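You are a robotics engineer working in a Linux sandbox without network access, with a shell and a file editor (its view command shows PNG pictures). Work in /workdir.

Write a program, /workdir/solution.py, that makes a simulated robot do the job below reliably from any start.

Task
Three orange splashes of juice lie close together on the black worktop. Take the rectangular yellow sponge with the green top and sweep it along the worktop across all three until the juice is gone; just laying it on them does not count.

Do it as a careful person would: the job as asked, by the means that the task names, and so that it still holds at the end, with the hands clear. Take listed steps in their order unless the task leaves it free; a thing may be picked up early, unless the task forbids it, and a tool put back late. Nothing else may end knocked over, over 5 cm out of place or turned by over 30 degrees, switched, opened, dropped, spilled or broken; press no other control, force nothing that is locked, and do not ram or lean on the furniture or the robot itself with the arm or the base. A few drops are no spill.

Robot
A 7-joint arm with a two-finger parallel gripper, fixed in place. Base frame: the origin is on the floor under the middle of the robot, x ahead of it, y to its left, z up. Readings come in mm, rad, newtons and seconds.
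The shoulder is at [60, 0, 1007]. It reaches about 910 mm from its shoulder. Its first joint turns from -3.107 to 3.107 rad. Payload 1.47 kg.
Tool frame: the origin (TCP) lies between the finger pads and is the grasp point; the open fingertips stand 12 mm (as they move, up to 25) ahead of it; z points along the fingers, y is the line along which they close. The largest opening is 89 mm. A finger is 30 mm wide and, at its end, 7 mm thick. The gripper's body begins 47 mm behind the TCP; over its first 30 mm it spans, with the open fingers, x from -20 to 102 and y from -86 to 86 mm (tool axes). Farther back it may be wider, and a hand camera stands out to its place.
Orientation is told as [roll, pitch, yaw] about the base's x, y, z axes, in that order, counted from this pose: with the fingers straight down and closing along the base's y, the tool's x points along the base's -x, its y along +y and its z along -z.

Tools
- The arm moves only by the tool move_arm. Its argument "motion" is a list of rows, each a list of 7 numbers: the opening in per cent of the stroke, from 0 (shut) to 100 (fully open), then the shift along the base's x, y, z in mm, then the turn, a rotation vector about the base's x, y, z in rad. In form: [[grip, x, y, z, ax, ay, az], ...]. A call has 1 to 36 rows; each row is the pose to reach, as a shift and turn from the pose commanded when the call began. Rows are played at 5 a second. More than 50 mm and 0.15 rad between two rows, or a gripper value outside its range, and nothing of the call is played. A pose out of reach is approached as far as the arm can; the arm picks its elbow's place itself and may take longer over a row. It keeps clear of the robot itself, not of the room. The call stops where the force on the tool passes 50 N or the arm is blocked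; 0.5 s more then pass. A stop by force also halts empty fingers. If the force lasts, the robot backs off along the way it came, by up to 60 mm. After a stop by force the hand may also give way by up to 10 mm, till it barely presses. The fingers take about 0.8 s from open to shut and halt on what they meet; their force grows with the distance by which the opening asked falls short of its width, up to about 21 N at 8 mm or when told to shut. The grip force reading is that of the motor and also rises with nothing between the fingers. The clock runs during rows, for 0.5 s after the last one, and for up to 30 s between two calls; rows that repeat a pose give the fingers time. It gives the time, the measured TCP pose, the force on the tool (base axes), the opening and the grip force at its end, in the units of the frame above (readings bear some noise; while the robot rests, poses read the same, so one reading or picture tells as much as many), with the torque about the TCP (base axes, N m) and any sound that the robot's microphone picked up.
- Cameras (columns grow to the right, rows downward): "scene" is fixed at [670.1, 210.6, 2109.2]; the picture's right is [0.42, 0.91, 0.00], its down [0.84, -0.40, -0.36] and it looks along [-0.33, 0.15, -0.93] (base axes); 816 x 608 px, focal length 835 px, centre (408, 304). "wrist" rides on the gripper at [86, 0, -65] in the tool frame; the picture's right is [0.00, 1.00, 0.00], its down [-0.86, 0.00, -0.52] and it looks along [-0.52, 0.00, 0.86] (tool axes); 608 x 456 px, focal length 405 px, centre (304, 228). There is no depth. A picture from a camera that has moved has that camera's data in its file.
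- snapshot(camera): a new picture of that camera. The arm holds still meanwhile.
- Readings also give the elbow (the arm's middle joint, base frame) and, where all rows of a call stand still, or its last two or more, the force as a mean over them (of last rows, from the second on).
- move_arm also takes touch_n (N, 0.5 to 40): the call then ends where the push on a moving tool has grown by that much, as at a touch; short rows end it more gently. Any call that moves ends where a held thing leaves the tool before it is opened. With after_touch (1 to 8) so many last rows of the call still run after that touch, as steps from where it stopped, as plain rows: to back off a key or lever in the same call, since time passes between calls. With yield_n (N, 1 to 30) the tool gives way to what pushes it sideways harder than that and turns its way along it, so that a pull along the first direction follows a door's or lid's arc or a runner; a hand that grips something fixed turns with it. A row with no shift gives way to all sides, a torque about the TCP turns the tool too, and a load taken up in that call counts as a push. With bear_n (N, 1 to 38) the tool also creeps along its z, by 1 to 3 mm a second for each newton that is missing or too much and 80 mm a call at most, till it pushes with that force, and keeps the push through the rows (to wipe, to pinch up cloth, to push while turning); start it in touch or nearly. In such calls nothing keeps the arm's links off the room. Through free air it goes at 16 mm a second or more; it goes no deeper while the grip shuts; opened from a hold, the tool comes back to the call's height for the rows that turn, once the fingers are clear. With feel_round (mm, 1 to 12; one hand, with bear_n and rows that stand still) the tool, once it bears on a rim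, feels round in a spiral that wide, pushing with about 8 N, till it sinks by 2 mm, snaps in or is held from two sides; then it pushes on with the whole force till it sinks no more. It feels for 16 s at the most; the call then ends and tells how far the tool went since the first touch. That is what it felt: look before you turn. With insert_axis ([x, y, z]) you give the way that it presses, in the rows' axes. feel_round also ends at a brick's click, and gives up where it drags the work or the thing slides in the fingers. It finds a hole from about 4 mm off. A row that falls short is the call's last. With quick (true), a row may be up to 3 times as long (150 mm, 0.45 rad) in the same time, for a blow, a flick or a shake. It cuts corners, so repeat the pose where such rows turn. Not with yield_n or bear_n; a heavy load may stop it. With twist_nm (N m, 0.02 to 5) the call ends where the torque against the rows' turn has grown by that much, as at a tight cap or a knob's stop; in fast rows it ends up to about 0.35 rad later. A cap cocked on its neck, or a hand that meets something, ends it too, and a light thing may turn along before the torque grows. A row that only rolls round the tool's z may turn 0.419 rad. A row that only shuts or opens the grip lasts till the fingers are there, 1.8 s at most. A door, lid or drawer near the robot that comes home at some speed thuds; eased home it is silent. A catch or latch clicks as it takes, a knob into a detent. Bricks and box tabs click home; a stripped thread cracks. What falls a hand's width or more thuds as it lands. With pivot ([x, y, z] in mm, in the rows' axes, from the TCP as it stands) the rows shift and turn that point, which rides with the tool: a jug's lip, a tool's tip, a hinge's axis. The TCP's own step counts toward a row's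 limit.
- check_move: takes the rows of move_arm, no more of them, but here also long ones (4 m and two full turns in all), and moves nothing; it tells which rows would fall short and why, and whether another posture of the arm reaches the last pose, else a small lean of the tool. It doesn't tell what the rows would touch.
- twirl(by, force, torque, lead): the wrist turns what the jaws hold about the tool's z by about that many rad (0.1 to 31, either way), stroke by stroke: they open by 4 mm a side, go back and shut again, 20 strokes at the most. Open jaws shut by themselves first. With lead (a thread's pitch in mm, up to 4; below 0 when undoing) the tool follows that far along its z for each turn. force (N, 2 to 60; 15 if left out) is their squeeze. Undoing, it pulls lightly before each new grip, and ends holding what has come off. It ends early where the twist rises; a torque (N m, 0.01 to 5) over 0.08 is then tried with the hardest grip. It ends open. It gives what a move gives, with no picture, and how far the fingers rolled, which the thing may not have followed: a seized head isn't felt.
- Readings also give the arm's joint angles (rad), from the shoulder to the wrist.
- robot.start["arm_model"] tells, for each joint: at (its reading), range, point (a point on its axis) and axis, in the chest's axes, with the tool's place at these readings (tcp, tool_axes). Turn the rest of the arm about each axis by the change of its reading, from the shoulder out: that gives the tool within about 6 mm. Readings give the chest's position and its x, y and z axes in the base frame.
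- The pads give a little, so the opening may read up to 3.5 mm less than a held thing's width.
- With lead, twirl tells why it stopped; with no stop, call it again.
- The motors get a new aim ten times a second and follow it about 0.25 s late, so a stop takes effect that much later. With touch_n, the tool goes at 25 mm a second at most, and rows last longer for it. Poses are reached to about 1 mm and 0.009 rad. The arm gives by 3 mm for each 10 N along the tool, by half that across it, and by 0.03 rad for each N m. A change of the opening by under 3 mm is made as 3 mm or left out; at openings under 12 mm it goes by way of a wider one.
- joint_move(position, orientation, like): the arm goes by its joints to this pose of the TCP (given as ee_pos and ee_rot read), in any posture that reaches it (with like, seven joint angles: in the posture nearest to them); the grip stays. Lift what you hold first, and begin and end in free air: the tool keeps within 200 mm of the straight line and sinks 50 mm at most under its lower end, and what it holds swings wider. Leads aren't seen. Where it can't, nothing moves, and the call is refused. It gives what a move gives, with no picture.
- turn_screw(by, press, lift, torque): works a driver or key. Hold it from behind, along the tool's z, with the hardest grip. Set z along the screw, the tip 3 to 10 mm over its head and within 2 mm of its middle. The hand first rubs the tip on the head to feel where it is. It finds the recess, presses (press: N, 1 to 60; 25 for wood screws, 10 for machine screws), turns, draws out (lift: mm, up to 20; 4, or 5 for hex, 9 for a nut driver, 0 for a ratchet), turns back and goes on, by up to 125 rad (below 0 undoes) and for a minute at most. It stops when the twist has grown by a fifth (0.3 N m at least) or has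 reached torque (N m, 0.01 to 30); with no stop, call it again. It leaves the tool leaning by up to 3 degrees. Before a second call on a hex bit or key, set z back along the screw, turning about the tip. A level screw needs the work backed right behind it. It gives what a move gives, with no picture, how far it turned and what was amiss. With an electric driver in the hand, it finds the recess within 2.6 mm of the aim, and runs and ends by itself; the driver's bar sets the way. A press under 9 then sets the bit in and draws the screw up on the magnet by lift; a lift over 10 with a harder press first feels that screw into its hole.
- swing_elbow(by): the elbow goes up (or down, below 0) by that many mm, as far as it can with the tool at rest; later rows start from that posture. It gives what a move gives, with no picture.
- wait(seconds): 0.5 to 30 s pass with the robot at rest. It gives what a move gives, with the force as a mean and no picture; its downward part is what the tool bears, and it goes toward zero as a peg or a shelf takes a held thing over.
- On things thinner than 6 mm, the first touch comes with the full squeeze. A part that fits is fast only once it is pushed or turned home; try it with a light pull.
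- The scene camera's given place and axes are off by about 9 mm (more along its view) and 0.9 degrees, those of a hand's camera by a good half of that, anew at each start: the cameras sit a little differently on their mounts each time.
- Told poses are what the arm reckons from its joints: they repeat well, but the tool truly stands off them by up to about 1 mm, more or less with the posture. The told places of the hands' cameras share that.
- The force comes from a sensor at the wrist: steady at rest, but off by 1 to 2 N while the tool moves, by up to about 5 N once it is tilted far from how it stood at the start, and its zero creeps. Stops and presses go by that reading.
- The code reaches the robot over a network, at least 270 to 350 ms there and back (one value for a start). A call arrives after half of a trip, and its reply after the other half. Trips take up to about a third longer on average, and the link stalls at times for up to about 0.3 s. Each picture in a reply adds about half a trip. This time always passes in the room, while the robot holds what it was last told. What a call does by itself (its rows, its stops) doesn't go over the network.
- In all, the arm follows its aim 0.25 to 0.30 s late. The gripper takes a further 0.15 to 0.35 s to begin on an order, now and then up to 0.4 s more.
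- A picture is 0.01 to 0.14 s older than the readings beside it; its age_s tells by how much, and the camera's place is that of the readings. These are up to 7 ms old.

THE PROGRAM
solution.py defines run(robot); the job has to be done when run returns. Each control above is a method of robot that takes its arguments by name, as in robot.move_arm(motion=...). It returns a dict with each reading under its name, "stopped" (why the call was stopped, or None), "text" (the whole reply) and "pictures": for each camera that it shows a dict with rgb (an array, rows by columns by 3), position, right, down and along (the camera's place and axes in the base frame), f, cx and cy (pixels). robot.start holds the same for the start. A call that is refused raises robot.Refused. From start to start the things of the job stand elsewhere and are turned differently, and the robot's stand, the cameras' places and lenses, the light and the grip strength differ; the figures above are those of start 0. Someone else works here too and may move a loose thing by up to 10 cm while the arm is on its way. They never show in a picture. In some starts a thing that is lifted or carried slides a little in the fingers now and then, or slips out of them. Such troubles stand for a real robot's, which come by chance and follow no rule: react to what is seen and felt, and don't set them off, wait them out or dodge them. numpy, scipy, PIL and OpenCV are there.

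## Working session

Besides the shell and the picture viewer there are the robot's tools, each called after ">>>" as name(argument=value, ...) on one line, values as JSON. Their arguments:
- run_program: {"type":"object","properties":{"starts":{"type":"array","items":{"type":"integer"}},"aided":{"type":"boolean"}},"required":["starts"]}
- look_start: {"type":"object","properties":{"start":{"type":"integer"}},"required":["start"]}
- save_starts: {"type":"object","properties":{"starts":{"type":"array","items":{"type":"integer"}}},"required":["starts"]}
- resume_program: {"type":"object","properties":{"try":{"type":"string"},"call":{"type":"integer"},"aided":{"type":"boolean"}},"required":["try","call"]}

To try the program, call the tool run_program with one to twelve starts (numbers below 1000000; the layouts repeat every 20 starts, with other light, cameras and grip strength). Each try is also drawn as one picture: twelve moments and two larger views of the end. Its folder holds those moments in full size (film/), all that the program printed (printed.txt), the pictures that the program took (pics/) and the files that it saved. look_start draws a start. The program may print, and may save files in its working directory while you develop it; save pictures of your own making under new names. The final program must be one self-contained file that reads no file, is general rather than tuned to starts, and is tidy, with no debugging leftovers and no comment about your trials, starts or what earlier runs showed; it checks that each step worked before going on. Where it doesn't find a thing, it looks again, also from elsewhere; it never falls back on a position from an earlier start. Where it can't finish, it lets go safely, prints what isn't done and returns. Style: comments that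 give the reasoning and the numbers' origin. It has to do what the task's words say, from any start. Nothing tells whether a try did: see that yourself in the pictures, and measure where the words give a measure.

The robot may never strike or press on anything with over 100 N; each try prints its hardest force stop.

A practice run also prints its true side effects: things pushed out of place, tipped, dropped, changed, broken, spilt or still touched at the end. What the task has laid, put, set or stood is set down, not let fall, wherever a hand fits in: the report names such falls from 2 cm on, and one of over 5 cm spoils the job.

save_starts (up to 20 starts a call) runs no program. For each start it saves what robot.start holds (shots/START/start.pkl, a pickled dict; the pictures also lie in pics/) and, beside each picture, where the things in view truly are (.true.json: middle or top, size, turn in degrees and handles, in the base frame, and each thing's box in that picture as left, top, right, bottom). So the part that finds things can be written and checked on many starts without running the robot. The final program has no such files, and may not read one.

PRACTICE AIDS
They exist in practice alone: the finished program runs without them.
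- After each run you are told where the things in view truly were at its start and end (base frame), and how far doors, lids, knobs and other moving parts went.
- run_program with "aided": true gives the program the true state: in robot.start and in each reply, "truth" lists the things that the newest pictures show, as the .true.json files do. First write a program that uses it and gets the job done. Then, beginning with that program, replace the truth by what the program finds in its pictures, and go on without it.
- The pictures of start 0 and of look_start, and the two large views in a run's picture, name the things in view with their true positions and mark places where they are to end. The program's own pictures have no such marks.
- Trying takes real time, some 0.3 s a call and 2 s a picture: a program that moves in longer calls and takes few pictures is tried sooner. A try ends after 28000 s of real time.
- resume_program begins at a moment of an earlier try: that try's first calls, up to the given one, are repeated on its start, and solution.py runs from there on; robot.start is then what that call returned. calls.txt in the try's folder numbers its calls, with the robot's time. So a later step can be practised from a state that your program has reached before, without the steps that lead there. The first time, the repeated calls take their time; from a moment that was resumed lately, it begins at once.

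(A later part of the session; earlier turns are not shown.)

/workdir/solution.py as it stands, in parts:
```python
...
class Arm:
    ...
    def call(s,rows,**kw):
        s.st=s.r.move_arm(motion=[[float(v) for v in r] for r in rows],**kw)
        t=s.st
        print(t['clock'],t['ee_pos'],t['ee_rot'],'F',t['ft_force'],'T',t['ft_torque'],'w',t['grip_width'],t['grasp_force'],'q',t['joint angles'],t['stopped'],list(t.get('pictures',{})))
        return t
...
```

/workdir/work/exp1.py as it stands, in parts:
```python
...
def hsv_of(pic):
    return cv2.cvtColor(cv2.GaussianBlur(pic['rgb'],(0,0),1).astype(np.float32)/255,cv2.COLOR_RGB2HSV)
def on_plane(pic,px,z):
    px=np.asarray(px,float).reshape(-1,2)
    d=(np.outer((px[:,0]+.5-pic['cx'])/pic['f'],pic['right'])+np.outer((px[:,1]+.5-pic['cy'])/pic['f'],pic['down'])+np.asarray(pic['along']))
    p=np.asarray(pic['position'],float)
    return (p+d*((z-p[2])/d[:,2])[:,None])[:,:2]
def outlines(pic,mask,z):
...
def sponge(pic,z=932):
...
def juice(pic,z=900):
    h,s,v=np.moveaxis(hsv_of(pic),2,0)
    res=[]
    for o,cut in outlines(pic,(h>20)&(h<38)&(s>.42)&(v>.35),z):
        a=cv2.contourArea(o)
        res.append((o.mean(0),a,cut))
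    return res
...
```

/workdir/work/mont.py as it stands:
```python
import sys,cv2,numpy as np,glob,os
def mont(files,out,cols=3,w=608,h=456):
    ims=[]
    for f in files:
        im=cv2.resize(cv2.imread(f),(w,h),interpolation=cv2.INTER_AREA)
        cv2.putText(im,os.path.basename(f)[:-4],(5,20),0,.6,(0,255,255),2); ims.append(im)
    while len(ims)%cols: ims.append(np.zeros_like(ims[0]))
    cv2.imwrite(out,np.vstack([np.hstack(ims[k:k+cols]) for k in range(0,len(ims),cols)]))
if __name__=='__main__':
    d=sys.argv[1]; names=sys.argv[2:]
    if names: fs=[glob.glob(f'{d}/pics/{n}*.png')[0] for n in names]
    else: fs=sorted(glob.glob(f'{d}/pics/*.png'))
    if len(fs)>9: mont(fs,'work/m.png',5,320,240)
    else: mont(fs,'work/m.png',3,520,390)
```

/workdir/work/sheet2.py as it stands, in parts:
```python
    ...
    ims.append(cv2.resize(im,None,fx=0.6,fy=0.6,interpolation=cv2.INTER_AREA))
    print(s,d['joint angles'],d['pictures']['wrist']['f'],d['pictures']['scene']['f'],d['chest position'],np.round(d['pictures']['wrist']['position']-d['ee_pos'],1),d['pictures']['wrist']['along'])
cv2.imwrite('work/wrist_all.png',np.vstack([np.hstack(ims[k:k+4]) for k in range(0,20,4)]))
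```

View /workdir/work/m.png

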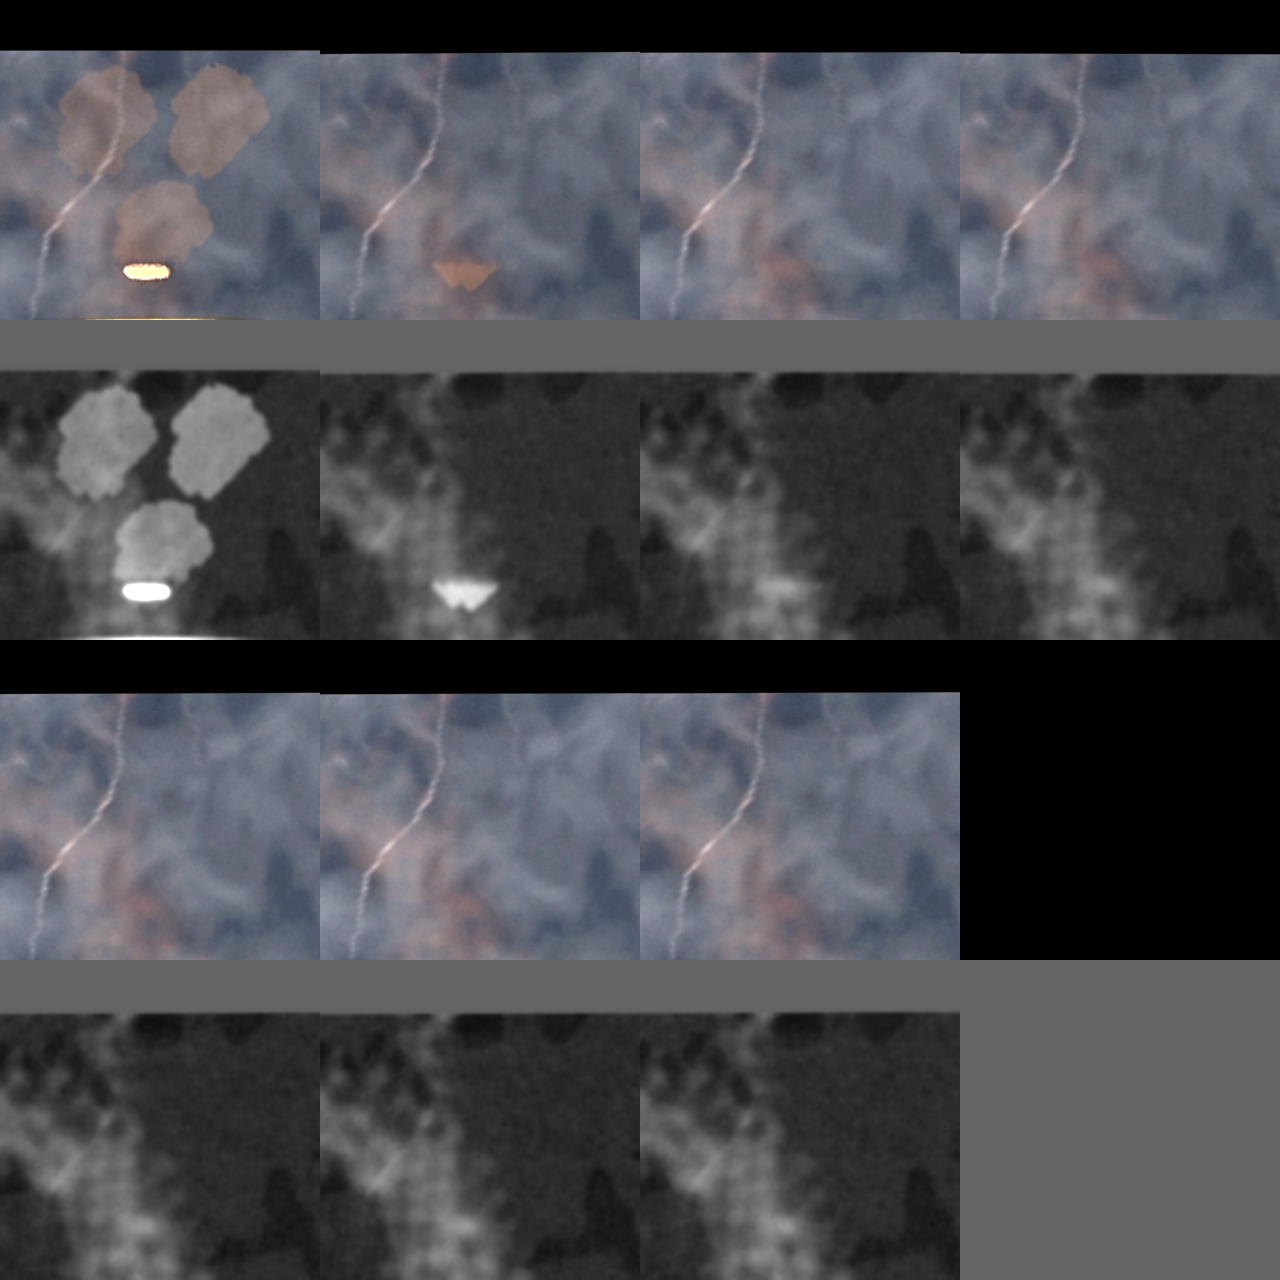

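```bash
cd /workdir && cat > work/clear.py <<'E'
import pickle,json,numpy as np,sys
sys.path.insert(0,'work'); from vis import *
for s in range(20):
    d=pickle.load(open(f'shots/{s}/start.pkl','rb'))
    t=json.load(open(f'shots/{s}/pics/000_scene.true.json'))['things'][0]
    c=np.array(t['corners'])[:,:2]; e=max([c[1]-c[0],c[2]-c[1]],key=np.linalg.norm); ta=(np.degrees(np.arctan2(e[1],e[0]))+45)%180-45
    js=[j[0] for j in juice(d['pictures']['wrist']) if j[1]>1000]
    if len(js)<3: js=[j[0] for j in juice(d['pictures']['scene']) if j[1]>1000]
    J=np.mean(js,0) if len(js)==3 else np.array([385,341.])
    off=np.round((J-[456,341])/35.36)*35.36
    S=np.array(t['centre'][:2],float)
    u=np.array([np.cos(np.radians(ta)),np.sin(np.radians(ta))]); v=np.array([-u[1],u[0]])
    mug=np.array([639,572])+off; h=mug+71*np.array([.42,-.906]); gl=np.array([728,474])+off; plug=np.array([661,400])+off
    def dist(p,x0,x1,y):
        a,b=(p-S)@u,(p-S)@v
        return np.hypot(max(x0-a,0,a-x1),max(abs(b)-y,0))
    kn=min(dist(mug,-12,12,86)-39,dist(h,-12,12,86)-6,dist(gl,-12,12,86)-40)
    cam=[min(dist(mug,*x,18)-39,dist(h,*x,18)-6,dist(gl,*x,18)-40) for x in [(-102,0),(0,102)]]
    print(s,off.round(),'rel',(S-off).round(),'yaw',round(ta),'r',round(np.hypot(S[0]-60,S[1])),'bearing',round(np.degrees(np.arctan2(S[1],S[0]-60))),'knuckle',round(kn),'cam',np.round(cam),'toJ',round(np.linalg.norm(S-off-[456,341])))
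E
python3 work/clear.py
cat > work/cal.py <<'E'
import pickle,numpy as np,sys
sys.path.insert(0,'work'); from vis import *
from scipy.optimize import least_squares
from scipy.spatial.transform import Rotation as Rot
L=pickle.load(open('runs/002_start0/log.pkl','rb'))[:4]
def fix(p,m):
    A=np.array([p['right'],p['down'],p['along']])
    B=Rot.from_rotvec(m[3:]).as_matrix().T@A
    return dict(p,position=p['position']+m[:3]@A,right=B[0],down=B[1],along=B[2])
def proj(p,X):
    P=X-p['position']; return np.array([p['cx']-.5+p['f']*(P@p['right'])/(P@p['along']),p['cy']-.5+p['f']*(P@p['down'])/(P@p['along'])])
obs=[]; ref=None
for t in L:
    p=t['pictures']['wrist']
    h,s,v=np.moveaxis(hsv_of(p),2,0)
    cs=[]
    for o,cut in outlines(p,(h>20)&(h<38)&(s>.42)&(v>.35),900):
        M=cv2.moments(o)
        if M['m00']>300 and not cut: cs.append(np.array([M['m10'],M['m01']])/M['m00'])
    if ref is None: ref=np.array(cs)
    for c in cs: obs.append((p,np.argmin(np.linalg.norm(ref-c,axis=1)),proj(p,np.array([*c,900]))))
def res(x):
    r=[(on_plane(fix(p,x[:6]),px,x[6])[0]-x[7:].reshape(-1,2)[i])/.5 for p,i,px in obs]
    return np.concatenate([*r,x[:3]/5,x[3:6]/.009])
f=least_squares(res,np.r_[np.zeros(6),900,ref.ravel()],x_scale='jac')
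np.set_printoptions(precision=4,suppress=True)
print(f.x,(f.fun*.5).round(1)); print(np.sqrt(np.diag(np.linalg.inv(f.jac.T@f.jac))))
L=pickle.load(open('runs/002_start0/log.pkl','rb'))
print(sponge(fix(L[5]['pictures']['wrist'],f.x[:6]),f.x[6]+32))
E
python3 work/cal.py
```

```text
0 [-0. -0.] rel [551. 459.] yaw -5 r 672 bearing 43 knuckle 35 cam [89. 34.] toJ 151
1 [-71.  71.] rel [555. 462.] yaw -10 r 681 bearing 51 knuckle 25 cam [84. 31.] toJ 156
2 [-106.   35.] rel [558. 465.] yaw 89 r 635 bearing 52 knuckle 34 cam [86. 23.] toJ 160
3 [-71.  -0.] rel [574. 458.] yaw 39 r 637 bearing 46 knuckle 71 cam [87. -3.] toJ 166
4 [-106.  -35.] rel [560. 420.] yaw 39 r 551 bearing 44 knuckle 106 cam [126.  31.] toJ 131
5 [-106.   35.] rel [563. 449.] yaw 56 r 626 bearing 51 knuckle 68 cam [106.   4.] toJ 152
6 [ -0. -35.] rel [503. 440.] yaw 126 r 600 bearing 42 knuckle 63 cam [132. 131.] toJ 110
7 [-35. -35.] rel [563. 457.] yaw 114 r 630 bearing 42 knuckle 25 cam [84. 59.] toJ 158
8 [-106.  -35.] rel [541. 459.] yaw -43 r 566 bearing 49 knuckle 24 cam [92. 83.] toJ 146
9 [-106.  -35.] rel [536. 471.] yaw 29 r 572 bearing 50 knuckle 88 cam [101.   3.] toJ 153
10 [-106.  -35.] rel [545. 444.] yaw -38 r 558 bearing 47 knuckle 33 cam [101.  81.] toJ 136
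11 [-71.  -0.] rel [570. 449.] yaw 63 r 628 bearing 46 knuckle 54 cam [101.   0.] toJ 157
12 [-71.  -0.] rel [557. 466.] yaw 70 r 631 bearing 48 knuckle 50 cam [91. -5.] toJ 161
13 [-0. 35.] rel [532. 443.] yaw 51 r 672 bearing 45 knuckle 104 cam [129.  27.] toJ 127
14 [-71. -71.] rel [538. 449.] yaw -14 r 555 bearing 43 knuckle 42 cam [105.  53.] toJ 135
15 [-71.   0.] rel [724. 317.] yaw 38 r 672 bearing 28 knuckle 55 cam [104.  63.] toJ 269
16 [-71.  71.] rel [562. 447.] yaw 69 r 674 bearing 50 knuckle 54 cam [105.   4.] toJ 150
17 [-71.  -0.] rel [541. 461.] yaw 1 r 617 bearing 48 knuckle 53 cam [97. 31.] toJ 147
18 [-106.  -35.] rel [551. 452.] yaw 108 r 568 bearing 47 knuckle 37 cam [95. 64.] toJ 146
19 [-35. -35.] rel [557. 468.] yaw 116 r 633 bearing 43 knuckle 17 cam [77. 62.] toJ 163
[  3.0032   4.5167  -1.2761  -0.0067   0.0002  -0.0015 898.6397 494.4517
 340.4404 437.6839 311.986  437.1271 369.0381] [-0.   0.1 -0.1  0.2 -0.1  0.1 -0.2 -0.2 -0.2 -0.   0.2  0.1  0.1  0.
  0.1  0.1  0.  -0.1  0.1 -0.2  0.1 -0.1  0.3  0.5 -0.1 -0.4  0.  -0.1]
[1.9325 2.4951 4.6784 0.0071 0.0069 0.0046 8.7865 0.3982 0.733  2.4933
 1.9897 2.5272 0.8271]
[(array([550.8027, 459.3598]), 96.6606674194336, 65.83248901367188, 175.47309112548828, 0.9705857325694891, np.False_)]
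```

```bash
cd /workdir && cat > work/main.py <<'E'
"""Wipe three splashes of juice off the worktop with the sponge, and put it back.

Lengths are in mm, angles in rad and forces in N, all in the base frame.
"""
from collections import namedtuple

import cv2
import numpy as np
from scipy.optimize import least_squares
from scipy.spatial.transform import Rotation

SPONGE_LENGTH, SPONGE_WIDTH, SPONGE_HEIGHT = 96.0, 66.0, 32.0
USUAL_WORKTOP = 900.0
STROKE = 88.9
CAMERA_BEHIND, CAMERA_ABOVE, CAMERA_TILT = 86.0, 65.0, np.arctan2(0.52, 0.86)
OPEN, HOLD = 84.0, 45.0
GRASP_Z = SPONGE_HEIGHT + 1
CHECK_Z = SPONGE_HEIGHT + 45
CLEAR_Z = 135.0
LIFT = 38.0
PRESS = 5.0
ROLL_LIMIT = 2.95

Sponge = namedtuple("Sponge", "centre heading whole")
Splash = namedtuple("Splash", "centre area outline whole")


class Setback(Exception):
    """A step did not work; it may be tried again."""


def unit(angle):
    return np.array([np.cos(angle), np.sin(angle)])


def wrap(angle, period=2 * np.pi):
    return (angle + period / 2) % period - period / 2


def grow(mask, radius):
    disc = cv2.getStructuringElement(cv2.MORPH_ELLIPSE, (2 * radius + 1,) * 2)
    return cv2.dilate(mask.astype(np.uint8), disc) > 0


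class View:
    def __init__(self, picture, mount=np.zeros(6)):
        self.picture = picture
        told = np.array([picture["right"], picture["down"], picture["along"]], float)
        self.eye = np.asarray(picture["position"], float) + mount[:3] @ told
        self.axes = Rotation.from_rotvec(mount[3:]).as_matrix() @ told
        self.middle = np.array([picture["cx"], picture["cy"]]) - 0.5

    def to_plane(self, pixels, z):
        slopes = (np.reshape(pixels, (-1, 2)) - self.middle) / self.picture["f"]
        rays = slopes @ self.axes[:2] + self.axes[2]
        return self.eye[:2] + rays[:, :2] * (z - self.eye[2]) / rays[:, 2:]

    def to_pixels(self, points, z):
        points = np.asarray(points, float)
        heights = np.full(points.shape[:-1] + (1,), z)
        local = (np.concatenate([points, heights], -1) - self.eye) @ self.axes.T
        return self.middle + self.picture["f"] * local[..., :2] / local[..., 2:]

    def colours(self):
        smooth = cv2.GaussianBlur(self.picture["rgb"], (0, 0), 1).astype(np.float32) / 255
        hue, sat, val = cv2.split(cv2.cvtColor(smooth, cv2.COLOR_RGB2HSV))
        green = (hue > 95) & (hue < 172) & (sat > 0.2) & (val > 0.1)
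        orange = (hue > 19) & (hue < 38) & (sat > 0.42) & (val > 0.35)
        yellow = (hue >= 38) & (hue < 70) & (sat > 0.35) & (val > 0.2)
        return [cv2.morphologyEx(m.astype(np.uint8), cv2.MORPH_OPEN, np.ones((3, 3), np.uint8))
                for m in (green, orange, yellow)]

    def blobs(self, mask, z, hiding=None):
        hidden = np.ones(mask.shape, bool)
        hidden[2:-2, 2:-2] = False if hiding is None else hiding[2:-2, 2:-2]
        for contour in cv2.findContours(mask, cv2.RETR_EXTERNAL, cv2.CHAIN_APPROX_NONE)[0]:
            pixels = contour[:, 0]
            cut = hidden[pixels[:, 1], pixels[:, 0]].any()
            yield self.to_plane(pixels, z).astype(np.float32), cut

    def sponge(self, worktop):
        blobs = list(self.blobs(self.colours()[0], worktop + SPONGE_HEIGHT))
        best, best_miss = None, 0.85
        for outline, cut in blobs:
            area = cv2.contourArea(outline)
            miss = abs(area / (SPONGE_LENGTH * SPONGE_WIDTH) - 1)
            if miss >= best_miss:
                continue
            centre, (length, width), degrees = cv2.minAreaRect(outline)
            if length < width:
                length, width, degrees = width, length, degrees + 90
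            whole = (not cut and area > 0.88 * length * width
                     and abs(length / SPONGE_LENGTH - 1) < 0.12 and abs(width / SPONGE_WIDTH - 1) < 0.12)
            best, best_miss = Sponge(np.array(centre), np.radians(degrees), whole), miss
        return best

    def splashes(self, worktop):
        green, orange, yellow = self.colours()
        found = []
        for outline, cut in self.blobs(orange, worktop + 1, grow(green | yellow, 4)):
            m = cv2.moments(outline)
            if 100 < m["m00"] < 5000:
                found.append(Splash(np.array([m["m10"], m["m01"]]) / m["m00"], m["m00"], outline, not cut))
        groups = [[b for b in found if np.linalg.norm(a.centre - b.centre) < 110] for a in found]
        return max(groups, key=lambda group: sum(s.area for s in group), default=[])

    def warmth_edges(self, points, worktop):
        rgb = self.picture["rgb"].astype(np.float32)
        u, v = np.moveaxis(self.to_pixels(points, worktop).astype(np.float32), -1, 0)
        warmth = cv2.remap(cv2.GaussianBlur(rgb[..., 0] - rgb[..., 2], (0, 0), 1), u, v, cv2.INTER_LINEAR)
        return np.hypot(*np.gradient(cv2.GaussianBlur(warmth, (0, 0), 1)))


def calibrate(pictures, worktop):
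    views = [View(p) for p in pictures]
    above, seen = 1.0, [[s.centre for s in v.splashes(worktop) if s.whole] for v in views]
    if sum(map(bool, seen)) < 3:
        sponges = [v.sponge(worktop) for v in views]
        above, seen = SPONGE_HEIGHT, [[s.centre] if s and s.whole else [] for s in sponges]
    marks = np.array(max(seen, key=len))
    sightings = []
    for view, centres in zip(views, seen):
        for centre in centres:
            gaps = np.linalg.norm(marks - centre, axis=1)
            if gaps.min() < 35:
                sightings.append((view.picture, view.to_pixels(centre, worktop + above), gaps.argmin()))
    if len({id(picture) for picture, _, _ in sightings}) < 3:
        return None

    def misses(x):
        places = x[7:].reshape(-1, 2)
        return np.concatenate([View(picture, x[:6]).to_plane(pixel, x[6] + above)[0] - places[i]
                               for picture, pixel, i in sightings])

    def costs(x):
        return np.r_[misses(x) / 0.5, x[:3] / 5, x[3:6] / 0.009, (x[6] - worktop) / 30]

    fit = least_squares(costs, np.r_[np.zeros(6), worktop, marks.ravel()], x_scale="jac")
    print("cal", fit.x[:7].round(3), len(sightings), np.abs(misses(fit.x)).max().round(2))  #DEV
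    return (fit.x[:6], fit.x[6]) if np.abs(misses(fit.x)).max() < 2 else None


class Arm:
    def __init__(self, robot):
        self.robot = robot
        self.state = robot.start
        self.opening = STROKE
        self.holding = False
        model = robot.start["arm_model"]
        shoulder, elbow, wrist = (np.array(model["point"][i]) for i in (1, 3, 5))
        self.shoulder = shoulder + robot.start["chest position"]
        self.span = np.linalg.norm(elbow - shoulder) + np.linalg.norm(wrist - elbow)
        hand, along = np.array(model["tcp"]) - wrist, np.array(model["tool_axes"])[:, 2]
        self.hand_length = abs(hand @ along)
        self.hand_offset = np.linalg.norm(np.cross(hand, along))

    @property
    def position(self):
        return np.array(self.state["ee_pos"], float)

    @property
    def turn(self):
        return Rotation.from_euler("xyz", self.state["ee_rot"])

    @property
    def yaw(self):
        _, _, z, w = self.turn.as_quat()
        guess = self.yaw_for(self.position, self.state["joint angles"][6])
        return guess + wrap(2 * np.arctan2(z, w) - guess)

    def bearing(self, place):
        return np.arctan2(place[1] - self.shoulder[1], place[0] - self.shoulder[0])

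    def yaw_for(self, place, roll):
        return self.bearing(place) - np.pi - roll

    def roll_for(self, place, yaw):
        return self.bearing(place) - np.pi - yaw

    def lean_for(self, place):
        out, up = np.linalg.norm(place[:2] - self.shoulder[:2]), place[2] - self.shoulder[2]
        for lean in np.arange(0, 0.6, 0.01):
            c, s = np.cos(lean), np.sin(lean)
            wrist = (out - self.hand_offset * c - self.hand_length * s,
                     up + self.hand_length * c - self.hand_offset * s)
            if np.hypot(*wrist) < 0.985 * self.span:
                return lean
        raise Setback("a place is out of reach")

    def play(self, rows, **options):
        percent = min(100.0, 100 * self.opening / STROKE)
        self.state = self.robot.move_arm(motion=[[percent, *map(float, row)] for row in rows], **options)
        if self.holding and self.state["grasp_force"] < 2:
            self.holding = False
            raise Setback("the sponge slipped out of the fingers")
        return self.state["stopped"]

    def grip(self, opening, rise=0.0):
        self.opening = opening
        self.play([[0, 0, rise * min(1, k / 4), 0, 0, 0] for k in range(1, 8)])

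    def move(self, xy, z, yaw=None, lean=0.0, step=45.0, touch=None):
        start, goal = self.position, np.array([*xy, z], float)
        yaw0 = self.yaw
        yaw = yaw0 if yaw is None else yaw
        lean0 = (self.turn * Rotation.from_euler("z", -yaw0)).as_rotvec()
        lean1 = max(lean, self.lean_for(goal)) * np.r_[unit(self.bearing(goal) - np.pi / 2), 0]
        angle = abs(yaw - yaw0) + np.linalg.norm(lean1 - lean0)
        rows = max(np.linalg.norm(goal - start) / step, angle / 0.13)
        if touch:
            shares = np.linspace(0, 1, int(rows) + 2)[1:]
        else:
            t = np.linspace(0, 1, int(rows) + 4)[1:]
            shares = np.cumsum(np.minimum(1, np.minimum(t, 1 + t[0] - t) / t[0] / 3))
            shares /= shares[-1]
        options = {"touch_n": touch} if touch else {}
        per_call = 36 if angle < 3 else 22
        for part in np.array_split(shares, -(-len(shares) // per_call)):
            here, back = self.position, self.turn.inv()
            turns = [Rotation.from_rotvec(lean0 + s * (lean1 - lean0))
                     * Rotation.from_euler("z", yaw0 + s * (yaw - yaw0)) for s in part]
            stopped = self.play([[*(start + s * (goal - start) - here), *(turn * back).as_rotvec()]
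                                 for s, turn in zip(part, turns)], **options)
            if stopped and touch:
                return True
            if stopped:
                raise Setback(f"the arm was stopped ({stopped})")
        if np.linalg.norm(self.position - goal) > 6 or (turns[-1] * self.turn.inv()).magnitude() > 0.08:
            raise Setback("the arm fell short of its aim")
        return False


class Job:
    def __init__(self, robot):
        self.robot = robot
        self.arm = Arm(robot)
        self.worktop = USUAL_WORKTOP
        self.mount = np.zeros(6)
        self.juice = None
        self.home = None
        self.wiped = False

    def look(self, camera):
        picture = self.robot.snapshot(camera=camera)["pictures"][camera]
        return View(picture, self.mount) if camera == "wrist" else View(picture)

    def rise(self):
        arm = self.arm
        if arm.position[2] < self.worktop + CLEAR_Z - 15:
            arm.move(arm.position[:2], self.worktop + CLEAR_Z, step=25)

    def look_around(self):
        yield self.look("wrist")
        yield self.look("scene")
        arm = self.arm
        self.rise()
        bearing = arm.bearing(arm.position)
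        for swing in (0, 0.45, 0, -0.45):
            xy = arm.shoulder[:2] + 380 * unit(bearing + swing)
            arm.move(xy, self.worktop + 300, arm.yaw_for(xy, np.copysign(2.4, arm.roll_for(xy, arm.yaw))))
            yield self.look("scene")
            yield self.look("wrist")

    def view_of(self, xy, roll, lean=0.0, distance=240.0):
        yaw = self.arm.yaw_for(xy, roll)
        tilt = CAMERA_TILT - lean
        ahead = -distance * np.sin(tilt) + CAMERA_BEHIND * np.cos(lean) - CAMERA_ABOVE * np.sin(lean)
        height = distance * np.cos(tilt) - CAMERA_BEHIND * np.sin(lean) - CAMERA_ABOVE * np.cos(lean)
        self.arm.move(xy + ahead * unit(yaw), self.worktop + height, yaw, lean)
        return self.look("wrist")

    def survey(self):
        arm = self.arm
        first = [View(p).splashes(self.worktop) for p in self.robot.start["pictures"].values()]
        found = max(first, key=len)
        if not found:
            found = next(filter(None, (v.splashes(self.worktop) for v in self.look_around())), None)
        if not found:
            raise Setback("no juice was found")
        side = np.sign(arm.roll_for(arm.position, arm.yaw))
        views = []
        for roll, lean in ((1.6 * side, 0), (0, 0), (0, 0.45), (-1.6 * side, 0)):
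            centre = np.mean([s.centre for s in found], axis=0)
            views.append(self.view_of(centre, roll, lean))
            found = views[-1].splashes(self.worktop) or found
        fit = calibrate([v.picture for v in views], self.worktop)
        if fit is None:
            raise Setback("the views of the juice do not agree")
        self.mount, self.worktop = fit
        views = [View(v.picture, self.mount) for v in views]
        groups = [v.splashes(self.worktop) for v in views]
        self.juice = np.vstack([s.outline for group in groups for s in group])
        self.centre = (self.juice.min(0) + self.juice.max(0)) / 2
        print("juice", self.centre.round(), [len(g) for g in groups])  #DEV

    def find_sponge(self):
        for view in self.look_around():
            sponge = view.sponge(self.worktop)
            if sponge:
                return sponge
        raise Setback("the sponge was not found")

    def grasp_yaw(self, sponge):
        roll = wrap(self.arm.roll_for(sponge.centre, sponge.heading), np.pi)
        roll -= np.copysign(np.pi, roll)
        now = self.arm.roll_for(sponge.centre, self.arm.yaw)
        other = now + wrap(roll - now, np.pi)
        if 1.45 < abs(other) < np.pi + 0.03:
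            roll = other
        return self.arm.yaw_for(sponge.centre, np.clip(roll, -ROLL_LIMIT, ROLL_LIMIT))

    def line_up(self):
        arm = self.arm
        sponge = self.find_sponge()
        for _ in range(6):
            yaw = self.grasp_yaw(sponge)
            near = np.linalg.norm(arm.position[:2] - sponge.centre) < 25 and abs(yaw - arm.yaw) < 0.25
            if sponge.whole and near:
                if arm.move(sponge.centre, self.worktop + CHECK_Z, yaw, step=5, touch=4):
                    raise Setback("the hand met something above the sponge")
            else:
                self.rise()
                if abs(yaw - arm.yaw) > 1:
                    arm.move(arm.position[:2], arm.position[2], arm.yaw_for(arm.position, arm.roll_for(sponge.centre, yaw)))
                arm.move(sponge.centre, self.worktop + CLEAR_Z, yaw)
            seen = self.look("wrist").sponge(self.worktop)
            print("  sponge", seen and (seen.centre.round(1), np.degrees(seen.heading).round(), seen.whole))  #DEV
            if seen is None:
                self.rise()
                sponge = self.find_sponge()
                continue
            if (seen.whole and arm.position[2] < self.worktop + CHECK_Z + 5
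                    and np.linalg.norm(seen.centre - arm.position[:2]) < 5
                    and abs(self.grasp_yaw(seen) - arm.yaw) < 0.08):
                return seen
            sponge = seen
        raise Setback("the sponge could not be seen whole")

    def pick_up(self):
        arm = self.arm
        arm.opening = OPEN
        sponge = self.line_up()
        yaw = self.grasp_yaw(sponge)
        if arm.move(sponge.centre, self.worktop + GRASP_Z, yaw, step=3, touch=3):
            raise Setback("the hand met something on its way down to the sponge")
        arm.grip(HOLD)
        if arm.state["grasp_force"] < 3 or arm.state["grip_width"] > HOLD + 10:
            raise Setback("the fingers did not close on the sponge")
        arm.holding = True
        if self.home is None:
            self.home = sponge._replace(heading=yaw)

    def carry(self, xy, yaw):
        arm = self.arm
        z = self.worktop + GRASP_Z + LIFT
        arm.move(arm.position[:2], z, step=12)
        arm.move(xy, z, yaw, step=25)

    def touch_down(self):
        arm = self.arm
        return arm.move(arm.position[:2], self.worktop + GRASP_Z - 6, step=2.5, touch=2)

    def wipe(self):
        arm = self.arm
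        roll = np.clip(arm.roll_for(self.centre, arm.yaw), -2.6, 2.6)
        yaw = arm.yaw_for(self.centre, roll)
        axes = np.array([unit(yaw), unit(yaw + np.pi / 2)])
        spread = self.juice @ axes.T
        low, high = spread.min(0), spread.max(0)
        half = max(0.0, (high[0] - low[0] - SPONGE_LENGTH) / 2 + 20)
        lanes = (low[0] + high[0]) / 2 + np.linspace(-half, half, int(2 * half / 20) + 2)
        begin, end = low[1] - 15, high[1] + 15
        self.carry(np.array([lanes[0], begin]) @ axes, yaw)
        if not self.touch_down():
            raise Setback("the sponge did not meet the worktop")
        if arm.position[2] > self.worktop + GRASP_Z + 10:
            raise Setback("the sponge hangs askew in the fingers")
        sweep = begin + (end - begin) * (1 - np.cos(np.arange(1, 33) * np.pi / 8)) / 2
        for lane in lanes:
            here = arm.position[:2]
            path = np.vstack([np.linspace(here, np.array([lane, begin]) @ axes, 5)[1:],
                              np.column_stack([np.full_like(sweep, lane), sweep]) @ axes])
            stopped = arm.play([[*(xy - here), 0, 0, 0, 0] for xy in path], bear_n=PRESS)
            if stopped or np.linalg.norm(arm.position[:2] - path[-1]) > 10:
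                raise Setback(f"a stroke was cut short ({stopped})")
            if arm.position[2] < self.worktop + 25:
                raise Setback("the sponge rode up in the fingers")
        self.wiped = True

    def let_go(self):
        arm = self.arm
        if arm.holding and arm.state["ft_force"][2] < 2:
            self.touch_down()
        arm.holding = False
        if arm.opening < OPEN:
            arm.grip(OPEN)
        self.rise()

    def put_back(self):
        self.carry(self.home.centre, self.home.heading)
        self.let_go()
        sponge = self.look("wrist").sponge(self.worktop)
        print("  put", sponge and ((sponge.centre - self.home.centre).round(1), np.degrees(wrap(sponge.heading - self.home.heading, np.pi)).round(), sponge.whole))  #DEV
        if not (sponge and sponge.whole and np.linalg.norm(sponge.centre - self.home.centre) < 25
                and abs(wrap(sponge.heading - self.home.heading, np.pi)) < 0.3):
            raise Setback("the sponge is not back in its place")

    def is_clean(self):
        view = self.view_of(self.centre, 0, 0.45)
        return not view.splashes(self.worktop)


def run(robot):
    job = Job(robot)
    for _ in range(6):
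        try:
            if job.juice is None:
                job.survey()
            job.pick_up()
            if not job.wiped:
                job.wipe()
            job.put_back()
            job.wiped = job.is_clean()
            if job.wiped:
                print("The juice is gone and the sponge is back in its place.")
                return
        except (Setback, robot.Refused) as why:
            print(f"Setback: {why}.")
            job.let_go()
    print("Not done")
E
cat > work/devtail.py <<'E'


_run = run
def run(robot):
    import pickle
    np.set_printoptions(suppress=True)
    log = open("trace.txt", "w"); shots = []
    class Proxy:
        Refused = robot.Refused
        start = robot.start
        def move_arm(self, **k):
            t = robot.move_arm(**k)
            print(t['clock'], len(k['motion']), {a: b for a, b in k.items() if a != 'motion'}, t['ee_pos'], t['ee_rot'], 'F', t['ft_force'], 'T', t['ft_torque'], 'w', t['grip_width'], t['grasp_force'], 'q', t['joint angles'], t['stopped'] or '', t.get('sound', ''), file=log, flush=True)
            return t
        def snapshot(self, **k):
            t = robot.snapshot(**k); shots.append((k['camera'], t['clock'], t['pictures'][k['camera']]))
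            print(t['clock'], 'snap', k['camera'], file=log, flush=True)
            return t
        def __getattr__(self, n): return getattr(robot, n)
    jobs = []
    init = Job.__init__
    def spy(self, r): init(self, r); jobs.append(self)
    Job.__init__ = spy
    try:
        _run(Proxy())
    finally:
        j = jobs[0]
        pickle.dump(dict(shots=shots, mount=j.mount, worktop=j.worktop, juice=j.juice), open("log.pkl", "wb"))
E
cat work/main.py work/devtail.py > solution.py; python3 -c "
import pickle,sys,numpy as np
sys.path.insert(0,'work'); import main
class R: start=pickle.load(open('shots/6/start.pkl','rb'))
a=main.Arm(R); print(a.shoulder,a.span,a.hand_length,a.hand_offset,a.yaw,a.lean_for(np.array([484,533,1035.])),a.lean_for(np.array([484,533,971.])),a.lean_for(np.array([484,533,933.])))"
```

```text
[ 6.0000e+01 -2.0000e-01  1.0071e+03] 648.7657803848973 246.7246 76.18125164154499 -6.283185307179586 0.1 0.01 0.0
```

>>> run_program(starts=[1,3,5,6])

```text
start 1: the program crashed; ended at 3 s after 2 calls; force stops 0; side effects: none; picture: runs/004_start1/film.png
truly, at the start (base frame, mm): sponge middle [484.0, 533.0, 916.0]
truly, at the end (base frame, mm): sponge middle [484.0, 533.0, 916.0]; sink plug middle [590.0, 470.0, 913.0], turned -45.0 degrees; used mug middle [576.0, 626.0, 947.0], turned -65.0 degrees; dirty plate middle [416.0, 721.0, 910.0], turned -45.0 degrees; drinking glass middle [657.0, 545.0, 946.0], turned -45.0 degrees; top drawer unit drawer middle [584.0, 386.0, 782.0], slid to 0.0 (shut 0.0, open 475.0)
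truly, parts that move: top drawer unit drawer slides from 0 (shut) to 475 (open) mm: 0 at the start, 0 to 0 on the way, 0 at the end
Traceback (most recent call last):
  File "solution.py", line 455, in run
    _run(Proxy())
    ~~~~^^^^^^^^^
  File "solution.py", line 418, in run
    job.survey()
    ~~~~~~~~~~^^
  File "solution.py", line 284, in survey
    views.append(self.view_of(centre, roll, lean))
                 ~~~~~~~~~~~~^^^^^^^^^^^^^^^^^^^^
  File "solution.py", line 270, in view_of
    return self.look("wrist")
           ~~~~~~~~~^^^^^^^^^
  File "solution.py", line 244, in look
    picture = self.robot.snapshot(camera=camera)["pictures"][camera]
              ~~~~~~~~~~~~~~~~~~~^^^^^^^^^^^^^^^
  File "solution.py", line 446, in snapshot
    t = robot.snapshot(**k); shots.append((k['camera'], t['clock'], t['pictures'][k['camera']]))
                                                        ~^^^^^^^^^
KeyError: 'clock'

start 3: the program crashed; ended at 4 s after 2 calls; force stops 0; side effects: none; picture: runs/004_start3/film.png
truly, at the start (base frame, mm): sponge middle [503.0, 458.0, 916.0]
truly, at the end (base frame, mm): sponge middle [503.0, 458.0, 916.0]; sink plug middle [590.0, 400.0, 913.0], turned -45.0 degrees; used mug middle [576.0, 555.0, 947.0], turned -65.0 degrees; dirty plate middle [416.0, 650.0, 910.0], turned -45.0 degrees; drinking glass middle [657.0, 474.0, 946.0], turned -45.0 degrees; top drawer unit drawer middle [584.0, 316.0, 782.0], slid to 0.0 (shut 0.0, open 475.0)
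truly, parts that move: dishwasher start button slides from 0 (shut) to 2 (open) mm: -0 at the start, -0 to -0 on the way, -0 at the end; top drawer unit drawer slides from 0 (shut) to 475 (open) mm: 0 at the start, 0 to 0 on the way, 0 at the end
Traceback (most recent call last):
  File "solution.py", line 455, in run
    _run(Proxy())
    ~~~~^^^^^^^^^
  File "solution.py", line 418, in run
    job.survey()
    ~~~~~~~~~~^^
  File "solution.py", line 284, in survey
    views.append(self.view_of(centre, roll, lean))
                 ~~~~~~~~~~~~^^^^^^^^^^^^^^^^^^^^
  File "solution.py", line 270, in view_of
    return self.look("wrist")
           ~~~~~~~~~^^^^^^^^^
  File "solution.py", line 244, in look
    picture = self.robot.snapshot(camera=camera)["pictures"][camera]
              ~~~~~~~~~~~~~~~~~~~^^^^^^^^^^^^^^^
  File "solution.py", line 446, in snapshot
    t = robot.snapshot(**k); shots.append((k['camera'], t['clock'], t['pictures'][k['camera']]))
                                                        ~^^^^^^^^^
KeyError: 'clock'

start 5: the program crashed; ended at 3 s after 2 calls; force stops 0; side effects: none; picture: runs/004_start5/film.png
truly, at the start (base frame, mm): sponge middle [457.0, 484.0, 916.0]; sink plug middle [555.0, 435.0, 913.0], turned -45.0 degrees; drinking glass middle [622.0, 509.0, 946.0], turned -45.0 degrees; used mug middle [541.0, 591.0, 947.0], turned -65.0 degrees; top drawer unit drawer middle [549.0, 351.0, 782.0], slid to 0.0 (shut 0.0, open 475.0)
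truly, at the end (base frame, mm): sponge middle [457.0, 484.0, 916.0]; sink plug middle [555.0, 435.0, 913.0], turned -45.0 degrees; used mug middle [541.0, 591.0, 947.0], turned -65.0 degrees; drinking glass middle [622.0, 509.0, 946.0], turned -45.0 degrees
truly, parts that move: top drawer unit drawer slides from 0 (shut) to 475 (open) mm: 0 at the start, 0 to 0 on the way, 0 at the end
Traceback (most recent call last):
  File "solution.py", line 455, in run
    _run(Proxy())
    ~~~~^^^^^^^^^
  File "solution.py", line 418, in run
    job.survey()
    ~~~~~~~~~~^^
  File "solution.py", line 284, in survey
    views.append(self.view_of(centre, roll, lean))
                 ~~~~~~~~~~~~^^^^^^^^^^^^^^^^^^^^
  File "solution.py", line 270, in view_of
    return self.look("wrist")
           ~~~~~~~~~^^^^^^^^^
  File "solution.py", line 244, in look
    picture = self.robot.snapshot(camera=camera)["pictures"][camera]
              ~~~~~~~~~~~~~~~~~~~^^^^^^^^^^^^^^^
  File "solution.py", line 446, in snapshot
    t = robot.snapshot(**k); shots.append((k['camera'], t['clock'], t['pictures'][k['camera']]))
                                                        ~^^^^^^^^^
KeyError: 'clock'

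start 6: the program crashed; ended at 5 s after 2 calls; force stops 0; side effects: none; picture: runs/004_start6/film.png
truly, at the start (base frame, mm): sponge middle [503.0, 405.0, 916.0]
truly, at the end (base frame, mm): sponge middle [503.0, 405.0, 916.0]; sink plug middle [626.0, 364.0, 913.0], turned -45.0 degrees; drinking glass middle [693.0, 439.0, 946.0], turned -45.0 degrees; top drawer unit drawer middle [619.0, 280.0, 782.0], slid to 0.0 (shut 0.0, open 475.0); used mug middle [611.0, 520.0, 947.0], turned -65.0 degrees; dirty plate middle [452.0, 615.0, 910.0], turned -45.0 degrees; second drawer unit drawer middle [619.0, 280.0, 638.0], slid to 0.0 (shut 0.0, open 475.0)
truly, parts that move: top drawer unit drawer slides from 0 (shut) to 475 (open) mm: 0 at the start, 0 to 0 on the way, 0 at the end; second drawer unit drawer slides from 0 (shut) to 475 (open) mm: 0 at the start, 0 to 0 on the way, 0 at the end
Traceback (most recent call last):
  File "solution.py", line 455, in run
    _run(Proxy())
    ~~~~^^^^^^^^^
  File "solution.py", line 418, in run
    job.survey()
    ~~~~~~~~~~^^
  File "solution.py", line 284, in survey
    views.append(self.view_of(centre, roll, lean))
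                 ~~~~~~~~~~~~^^^^^^^^^^^^^^^^^^^^
  File "solution.py", line 270, in view_of
    return self.look("wrist")
           ~~~~~~~~~^^^^^^^^^
  File "solution.py", line 244, in look
    picture = self.robot.snapshot(camera=camera)["pictures"][camera]
              ~~~~~~~~~~~~~~~~~~~^^^^^^^^^^^^^^^
  File "solution.py", line 446, in snapshot
    t = robot.snapshot(**k); shots.append((k['camera'], t['clock'], t['pictures'][k['camera']]))
                                                        ~^^^^^^^^^
KeyError: 'clock'
```

```bash
cd /workdir && sed -i "s/(k\['camera'\], t\['clock'\], t/(k['camera'], 0, t/; s/print(t\['clock'\], 'snap'/print('snap'/" work/devtail.py && cat work/main.py work/devtail.py > solution.py
```

```text
(no output)
```

>>> run_program(starts=[1,3,6])

```text
start 1: the program ran to its end; ended at 100 s after 32 calls; force stops 0; side effects: none; picture: runs/005_start1/film.png
truly, at the start (base frame, mm): sponge middle [484.0, 533.0, 916.0]
truly, at the end (base frame, mm): sponge middle [484.0, 532.0, 916.0]; sink plug middle [590.0, 470.0, 913.0], turned -45.0 degrees; used mug middle [576.0, 626.0, 947.0], turned -65.0 degrees; top drawer unit drawer middle [584.0, 386.0, 782.0], slid to 0.0 (shut 0.0, open 475.0); drinking glass middle [657.0, 545.0, 946.0], turned -45.0 degrees; dirty plate middle [416.0, 721.0, 910.0], turned -45.0 degrees
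truly, parts that move: top drawer unit drawer slides from 0 (shut) to 475 (open) mm: 0 at the start, 0 to 0 on the way, 0 at the end
cal [ -1.515   1.295   1.065   0.001   0.004   0.003 900.622] 12 0.21
juice [396. 412.] [3, 3, 3, 3]
  sponge (array([484.4, 533.1]), np.float64(170.0), True)
  sponge (array([483.3, 533.1]), np.float64(170.0), True)
  put (array([0.5, 0.1]), np.float64(0.0), True)
The juice is gone and the sponge is back in its place.

start 3: the program ran to its end; ended at 107 s after 35 calls; force stops 0; side effects: none; picture: runs/005_start3/film.png
truly, at the start (base frame, mm): sponge middle [503.0, 458.0, 916.0]
truly, at the end (base frame, mm): sponge middle [503.0, 459.0, 916.0]; sink plug middle [590.0, 400.0, 913.0], turned -45.0 degrees; used mug middle [576.0, 555.0, 947.0], turned -65.0 degrees; top drawer unit drawer middle [584.0, 316.0, 782.0], slid to 0.0 (shut 0.0, open 475.0); drinking glass middle [657.0, 474.0, 946.0], turned -45.0 degrees; dirty plate middle [416.0, 650.0, 910.0], turned -45.0 degrees
truly, parts that move: dishwasher start button slides from 0 (shut) to 2 (open) mm: -0 at the start, -0 to -0 on the way, -0 at the end; top drawer unit drawer slides from 0 (shut) to 475 (open) mm: 0 at the start, 0 to 0 on the way, 0 at the end
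cal [ -1.374   2.591   3.724  -0.001   0.      0.003 899.478] 8 0.41
juice [395. 343.] [3, 3, 3, 3]
  sponge (array([502.2, 457.4]), np.float64(39.0), True)
  sponge (array([501.8, 457.3]), np.float64(39.0), True)
  sponge (array([499.9, 456.8]), np.float64(39.0), True)
  put (array([2.1, 2.1]), np.float64(3.0), True)
The juice is gone and the sponge is back in its place.

start 6: the program ran to its end; ended at 203 s after 71 calls; force stops 0; side effects: none; picture: runs/005_start6/film.png
truly, at the start (base frame, mm): sponge middle [503.0, 405.0, 916.0]
truly, at the end (base frame, mm): sponge middle [504.0, 406.0, 916.0]; sink plug middle [626.0, 364.0, 913.0], turned -45.0 degrees; used mug middle [611.0, 520.0, 947.0], turned -65.0 degrees; top drawer unit drawer middle [619.0, 280.0, 782.0], slid to 0.0 (shut 0.0, open 475.0); drinking glass middle [693.0, 439.0, 946.0], turned -45.0 degrees; dirty plate middle [452.0, 615.0, 910.0], turned -45.0 degrees
truly, parts that move: top drawer unit drawer slides from 0 (shut) to 475 (open) mm: 0 at the start, 0 to 0 on the way, 0 at the end; second drawer unit drawer slides from 0 (shut) to 475 (open) mm: 0 at the start, 0 to 0 on the way, 0 at the end
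Setback: the views of the juice do not agree.
Setback: the views of the juice do not agree.
cal [ -2.17    2.658   1.691   0.002   0.002   0.001 899.631] 7 0.16
juice [431. 307.] [2, 3, 3, 3]
  sponge (array([502.4, 405.8]), np.float64(126.0), True)
  sponge (array([502.2, 406.4]), np.float64(126.0), True)
Setback: a stroke was cut short (None).
  sponge (array([413.5, 297.7]), np.float64(126.0), True)
Setback: a stroke was cut short (None).
  sponge (array([400.2, 307.2]), np.float64(127.0), True)
  put (array([1.4, 0.6]), np.float64(0.0), True)
The juice is gone and the sponge is back in its place.
```

```bash
cd /workdir && cat > work/tr.py <<'E'
import sys,re
a,b=(float(x) for x in sys.argv[2:4]) if len(sys.argv)>3 else (0,1e9)
t=0
for l in open(sys.argv[1]+'/trace.txt'):
    if l.startswith('snap'):
        if a<=t<=b: print('   snap',l.split()[1])
        continue
    t=float(l.split()[0])
    if a<=t<=b:
        l=re.sub(r' T \[.*?\]','',l); l=l.replace(', ',' ').replace("'",'')
        l=re.sub(r'(\d\.\d\d)\d',r'\1',l)
        print(l.rstrip()[:185])
E
python3 work/tr.py runs/005_start6 0 125; python3 work/mont.py runs/005_start6 $(ls runs/005_start6/pics/*wrist.png | sed -n 2,10p | xargs -n1 basename | cut -c1-5)
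```

```text
4.8 20 {} [461.1 279.3 1040.6] [-0.00 0.00 2.22] F [-0.3 -0.5 -0.4] w 88.8 0.1 q [-1.16 -0.43 1.52 1.77 0.43 1.40 1.19]
   snap wrist
9.1 15 {} [452.0 324.5 1040.4] [0.00 -0.00 -2.44] F [-0.1 -0.1 -0.3] w 88.8 0.1 q [-1.36 -0.26 1.90 1.7 0.25 1.36 -0.18]
   snap wrist
11.6 6 {} [401.0 298.1 1043.4] [-0.00 0.45 -2.42] F [-1.1 -0.8 -1.1] w 88.8 0.0 q [-1.46 0.62 2.33 2.34 -0.66 0.87 0.49]
   snap wrist
16.5 18 {} [398.2 337.3 1039.7] [0.00 0.0 -0.83] F [-0.2 0.0 -0.1] w 88.8 0.1 q [-0.64 0.53 1.73 1.81 -0.53 1.44 -1.11]
   snap wrist
18.5 3 {} [413.1 338.5 1040.5] [0.00 0.0 -0.85] F [-0.5 0.2 -0.4] w 88.8 0.1 q [-0.58 0.53 1.66 1.76 -0.53 1.44 -1.11]
   snap wrist
22.8 15 {} [449.1 333.2 1040.4] [-0.00 -0.00 -2.43] F [-0.3 0.3 -0.2] w 88.8 0.0 q [-0.37 0.29 1.24 1.68 -0.27 1.37 0.20]
   snap wrist
25.3 6 {} [383.8 300.1 1043.2] [0.0 0.45 -2.4] F [-1.0 -1.0 -1.3] w 88.8 0.2 q [-0.20 -0.67 0.79 2.37 0.71 0.90 -0.52]
   snap wrist
30.2 18 {} [425.2 289.5 1040.6] [-0.00 -0.00 2.29] F [-0.2 -0.2 -0.1] w 88.8 0.0 q [-0.99 -0.58 1.33 1.85 0.57 1.46 1.06]
   snap wrist
32.2 3 {} [462.7 279.0 1039.8] [0.0 -0.00 2.22] F [0.1 0.1 -0.5] w 88.8 0.0 q [-1.20 -0.55 1.47 1.75 0.56 1.46 1.10]
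   snap wrist
36.5 15 {} [424.5 340.3 1040.8] [-0.00 0.00 -2.38] F [-0.2 0.2 -0.4] w 88.8 0.2 q [-1.14 -0.25 1.75 1.75 0.25 1.34 -0.19]
   snap wrist
39.1 6 {} [406.1 288.5 1043.0] [0.0 0.44 -2.45] F [-0.7 -1.2 -1.1] w 88.8 0.1 q [-0.29 -0.64 0.82 2.34 0.7 0.89 -0.50]
   snap wrist
44.1 18 {} [399.7 334.4 1040.1] [0.00 0.00 -0.84] F [-0.3 0.2 -0.3] w 88.8 0.0 q [-0.20 -0.01 0.97 1.84 0.02 1.30 -1.53]
   snap wrist
   snap wrist
47.0 5 {} [500.6 405.4 1034.6] [-0.00 -0.00 -0.93] F [-0.1 -0.1 0.2] w 84.0 0.1 q [0.18 0.58 0.85 1.22 -0.43 1.52 -1.22]
   snap wrist
50.7 12 {touch_n: 4} [502.8 406.2 976.2] [0.00 0.00 -0.93] F [0.0 -0.2 -0.3] w 84.0 0.1 q [0.12 0.60 0.88 1.4 -0.46 1.35 -1.19]
   snap wrist
55.0 15 {touch_n: 3} [502.7 406.3 933.0] [0.00 0.00 -0.93] F [-0.1 -0.2 0.0] w 84.0 0.0 q [0.11 0.62 0.85 1.49 -0.48 1.24 -1.17]
57.8 7 {} [502.7 406.5 935.5] [0.00 0.00 -0.94] F [-0.4 -0.5 3.3] w 46.4 8.0 q [0.11 0.62 0.85 1.49 -0.48 1.24 -1.16]
59.6 5 {} [502.1 406.4 968.0] [-0.00 0.00 -0.94] F [0.1 -0.3 -0.5] w 46.0 6.1 q [0.12 0.60 0.86 1.41 -0.45 1.33 -1.18]
62.5 10 {} [348.5 289.1 970.4] [0.00 -0.00 -0.94] F [-0.9 0.2 -0.5] w 46.0 6.9 q [-0.24 -0.36 0.93 2.23 0.31 1.14 -1.67]
66.4 18 {touch_n: 2} [348.9 289.5 938.7] [0.00 0.0 -0.94] F [-0.3 -0.2 0.9] w 46.0 7.0 q [-0.24 -0.30 0.97 2.3 0.29 1.03 -1.65] stopped in row 15: the force on the tool changed by as mu
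74.4 36 {bear_n: 5.0} [349.7 290.4 932.7] [0.00 0.0 -0.94] F [1.8 1.3 5.0] w 46.4 8.0 q [-0.34 -0.34 1.05 2.31 0.35 1.02 -1.69]
82.5 36 {bear_n: 5.0} [357.7 275.2 932.4] [0.00 0.0 -0.94] F [1.4 1.5 4.7] w 46.4 8.1 q [-0.41 -0.38 1.07 2.32 0.39 1.04 -1.77]
86.7 36 {bear_n: 5.0} [412.9 295.5 932.2] [0.00 0.0 -0.93] F [1.3 1.4 5.0] w 46.4 8.4 q [-0.78 0.05 1.50 2.14 -0.06 0.99 -1.45]
90.4 7 {} [413.8 296.5 933.0] [0.00 0.0 -0.94] F [-0.2 -0.1 -0.1] w 84.4 0.0 q [-0.77 0.06 1.48 2.13 -0.07 0.99 -1.44]
92.7 7 {} [410.3 294.3 1031.0] [-0.00 0.00 -0.93] F [-0.3 0.0 -0.5] w 84.4 0.1 q [-0.61 -0.22 1.20 1.93 0.22 1.30 -1.68]
   snap wrist
96.2 11 {touch_n: 4} [414.3 296.9 977.0] [-0.00 0.00 -0.93] F [-0.3 0.2 0.0] w 84.4 0.0 q [-0.69 -0.13 1.34 2.04 0.14 1.13 -1.62]
   snap wrist
100.5 15 {touch_n: 3} [413.2 297.9 931.8] [-0.00 -0.00 -0.93] F [-0.2 0.1 -0.4] w 84.4 0.1 q [-0.57 0.06 1.29 2.12 -0.07 1.00 -1.45]
103.6 7 {} [413.7 298.2 934.1] [-0.00 -0.00 -0.93] F [-0.5 -0.2 4.0] w 46.4 8.2 q [-0.57 0.04 1.29 2.12 -0.06 1.00 -1.45]
106.2 6 {} [412.8 297.7 968.9] [0.00 0.00 -0.93] F [-0.4 0.1 -0.5] w 46.8 6.4 q [-0.64 -0.10 1.30 2.06 0.11 1.10 -1.59]
108.0 5 {} [349.1 288.1 970.3] [-0.00 0.00 -0.93] F [-0.4 0.1 -0.3] w 46.8 6.2 q [-0.38 -0.44 1.04 2.23 0.41 1.17 -1.76]
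112.0 18 {touch_n: 2} [349.0 288.4 937.8] [-0.00 0.00 -0.93] F [-0.2 0.0 0.7] w 46.8 6.8 q [-0.40 -0.39 1.09 2.29 0.40 1.07 -1.74] stopped in row 16: the force on the tool changed by as
120.0 36 {bear_n: 5.0} [350.1 289.6 931.6] [0.00 -0.00 -0.93] F [1.6 1.3 4.4] w 47.2 7.6 q [-0.41 -0.38 1.11 2.30 0.40 1.04 -1.74]
```

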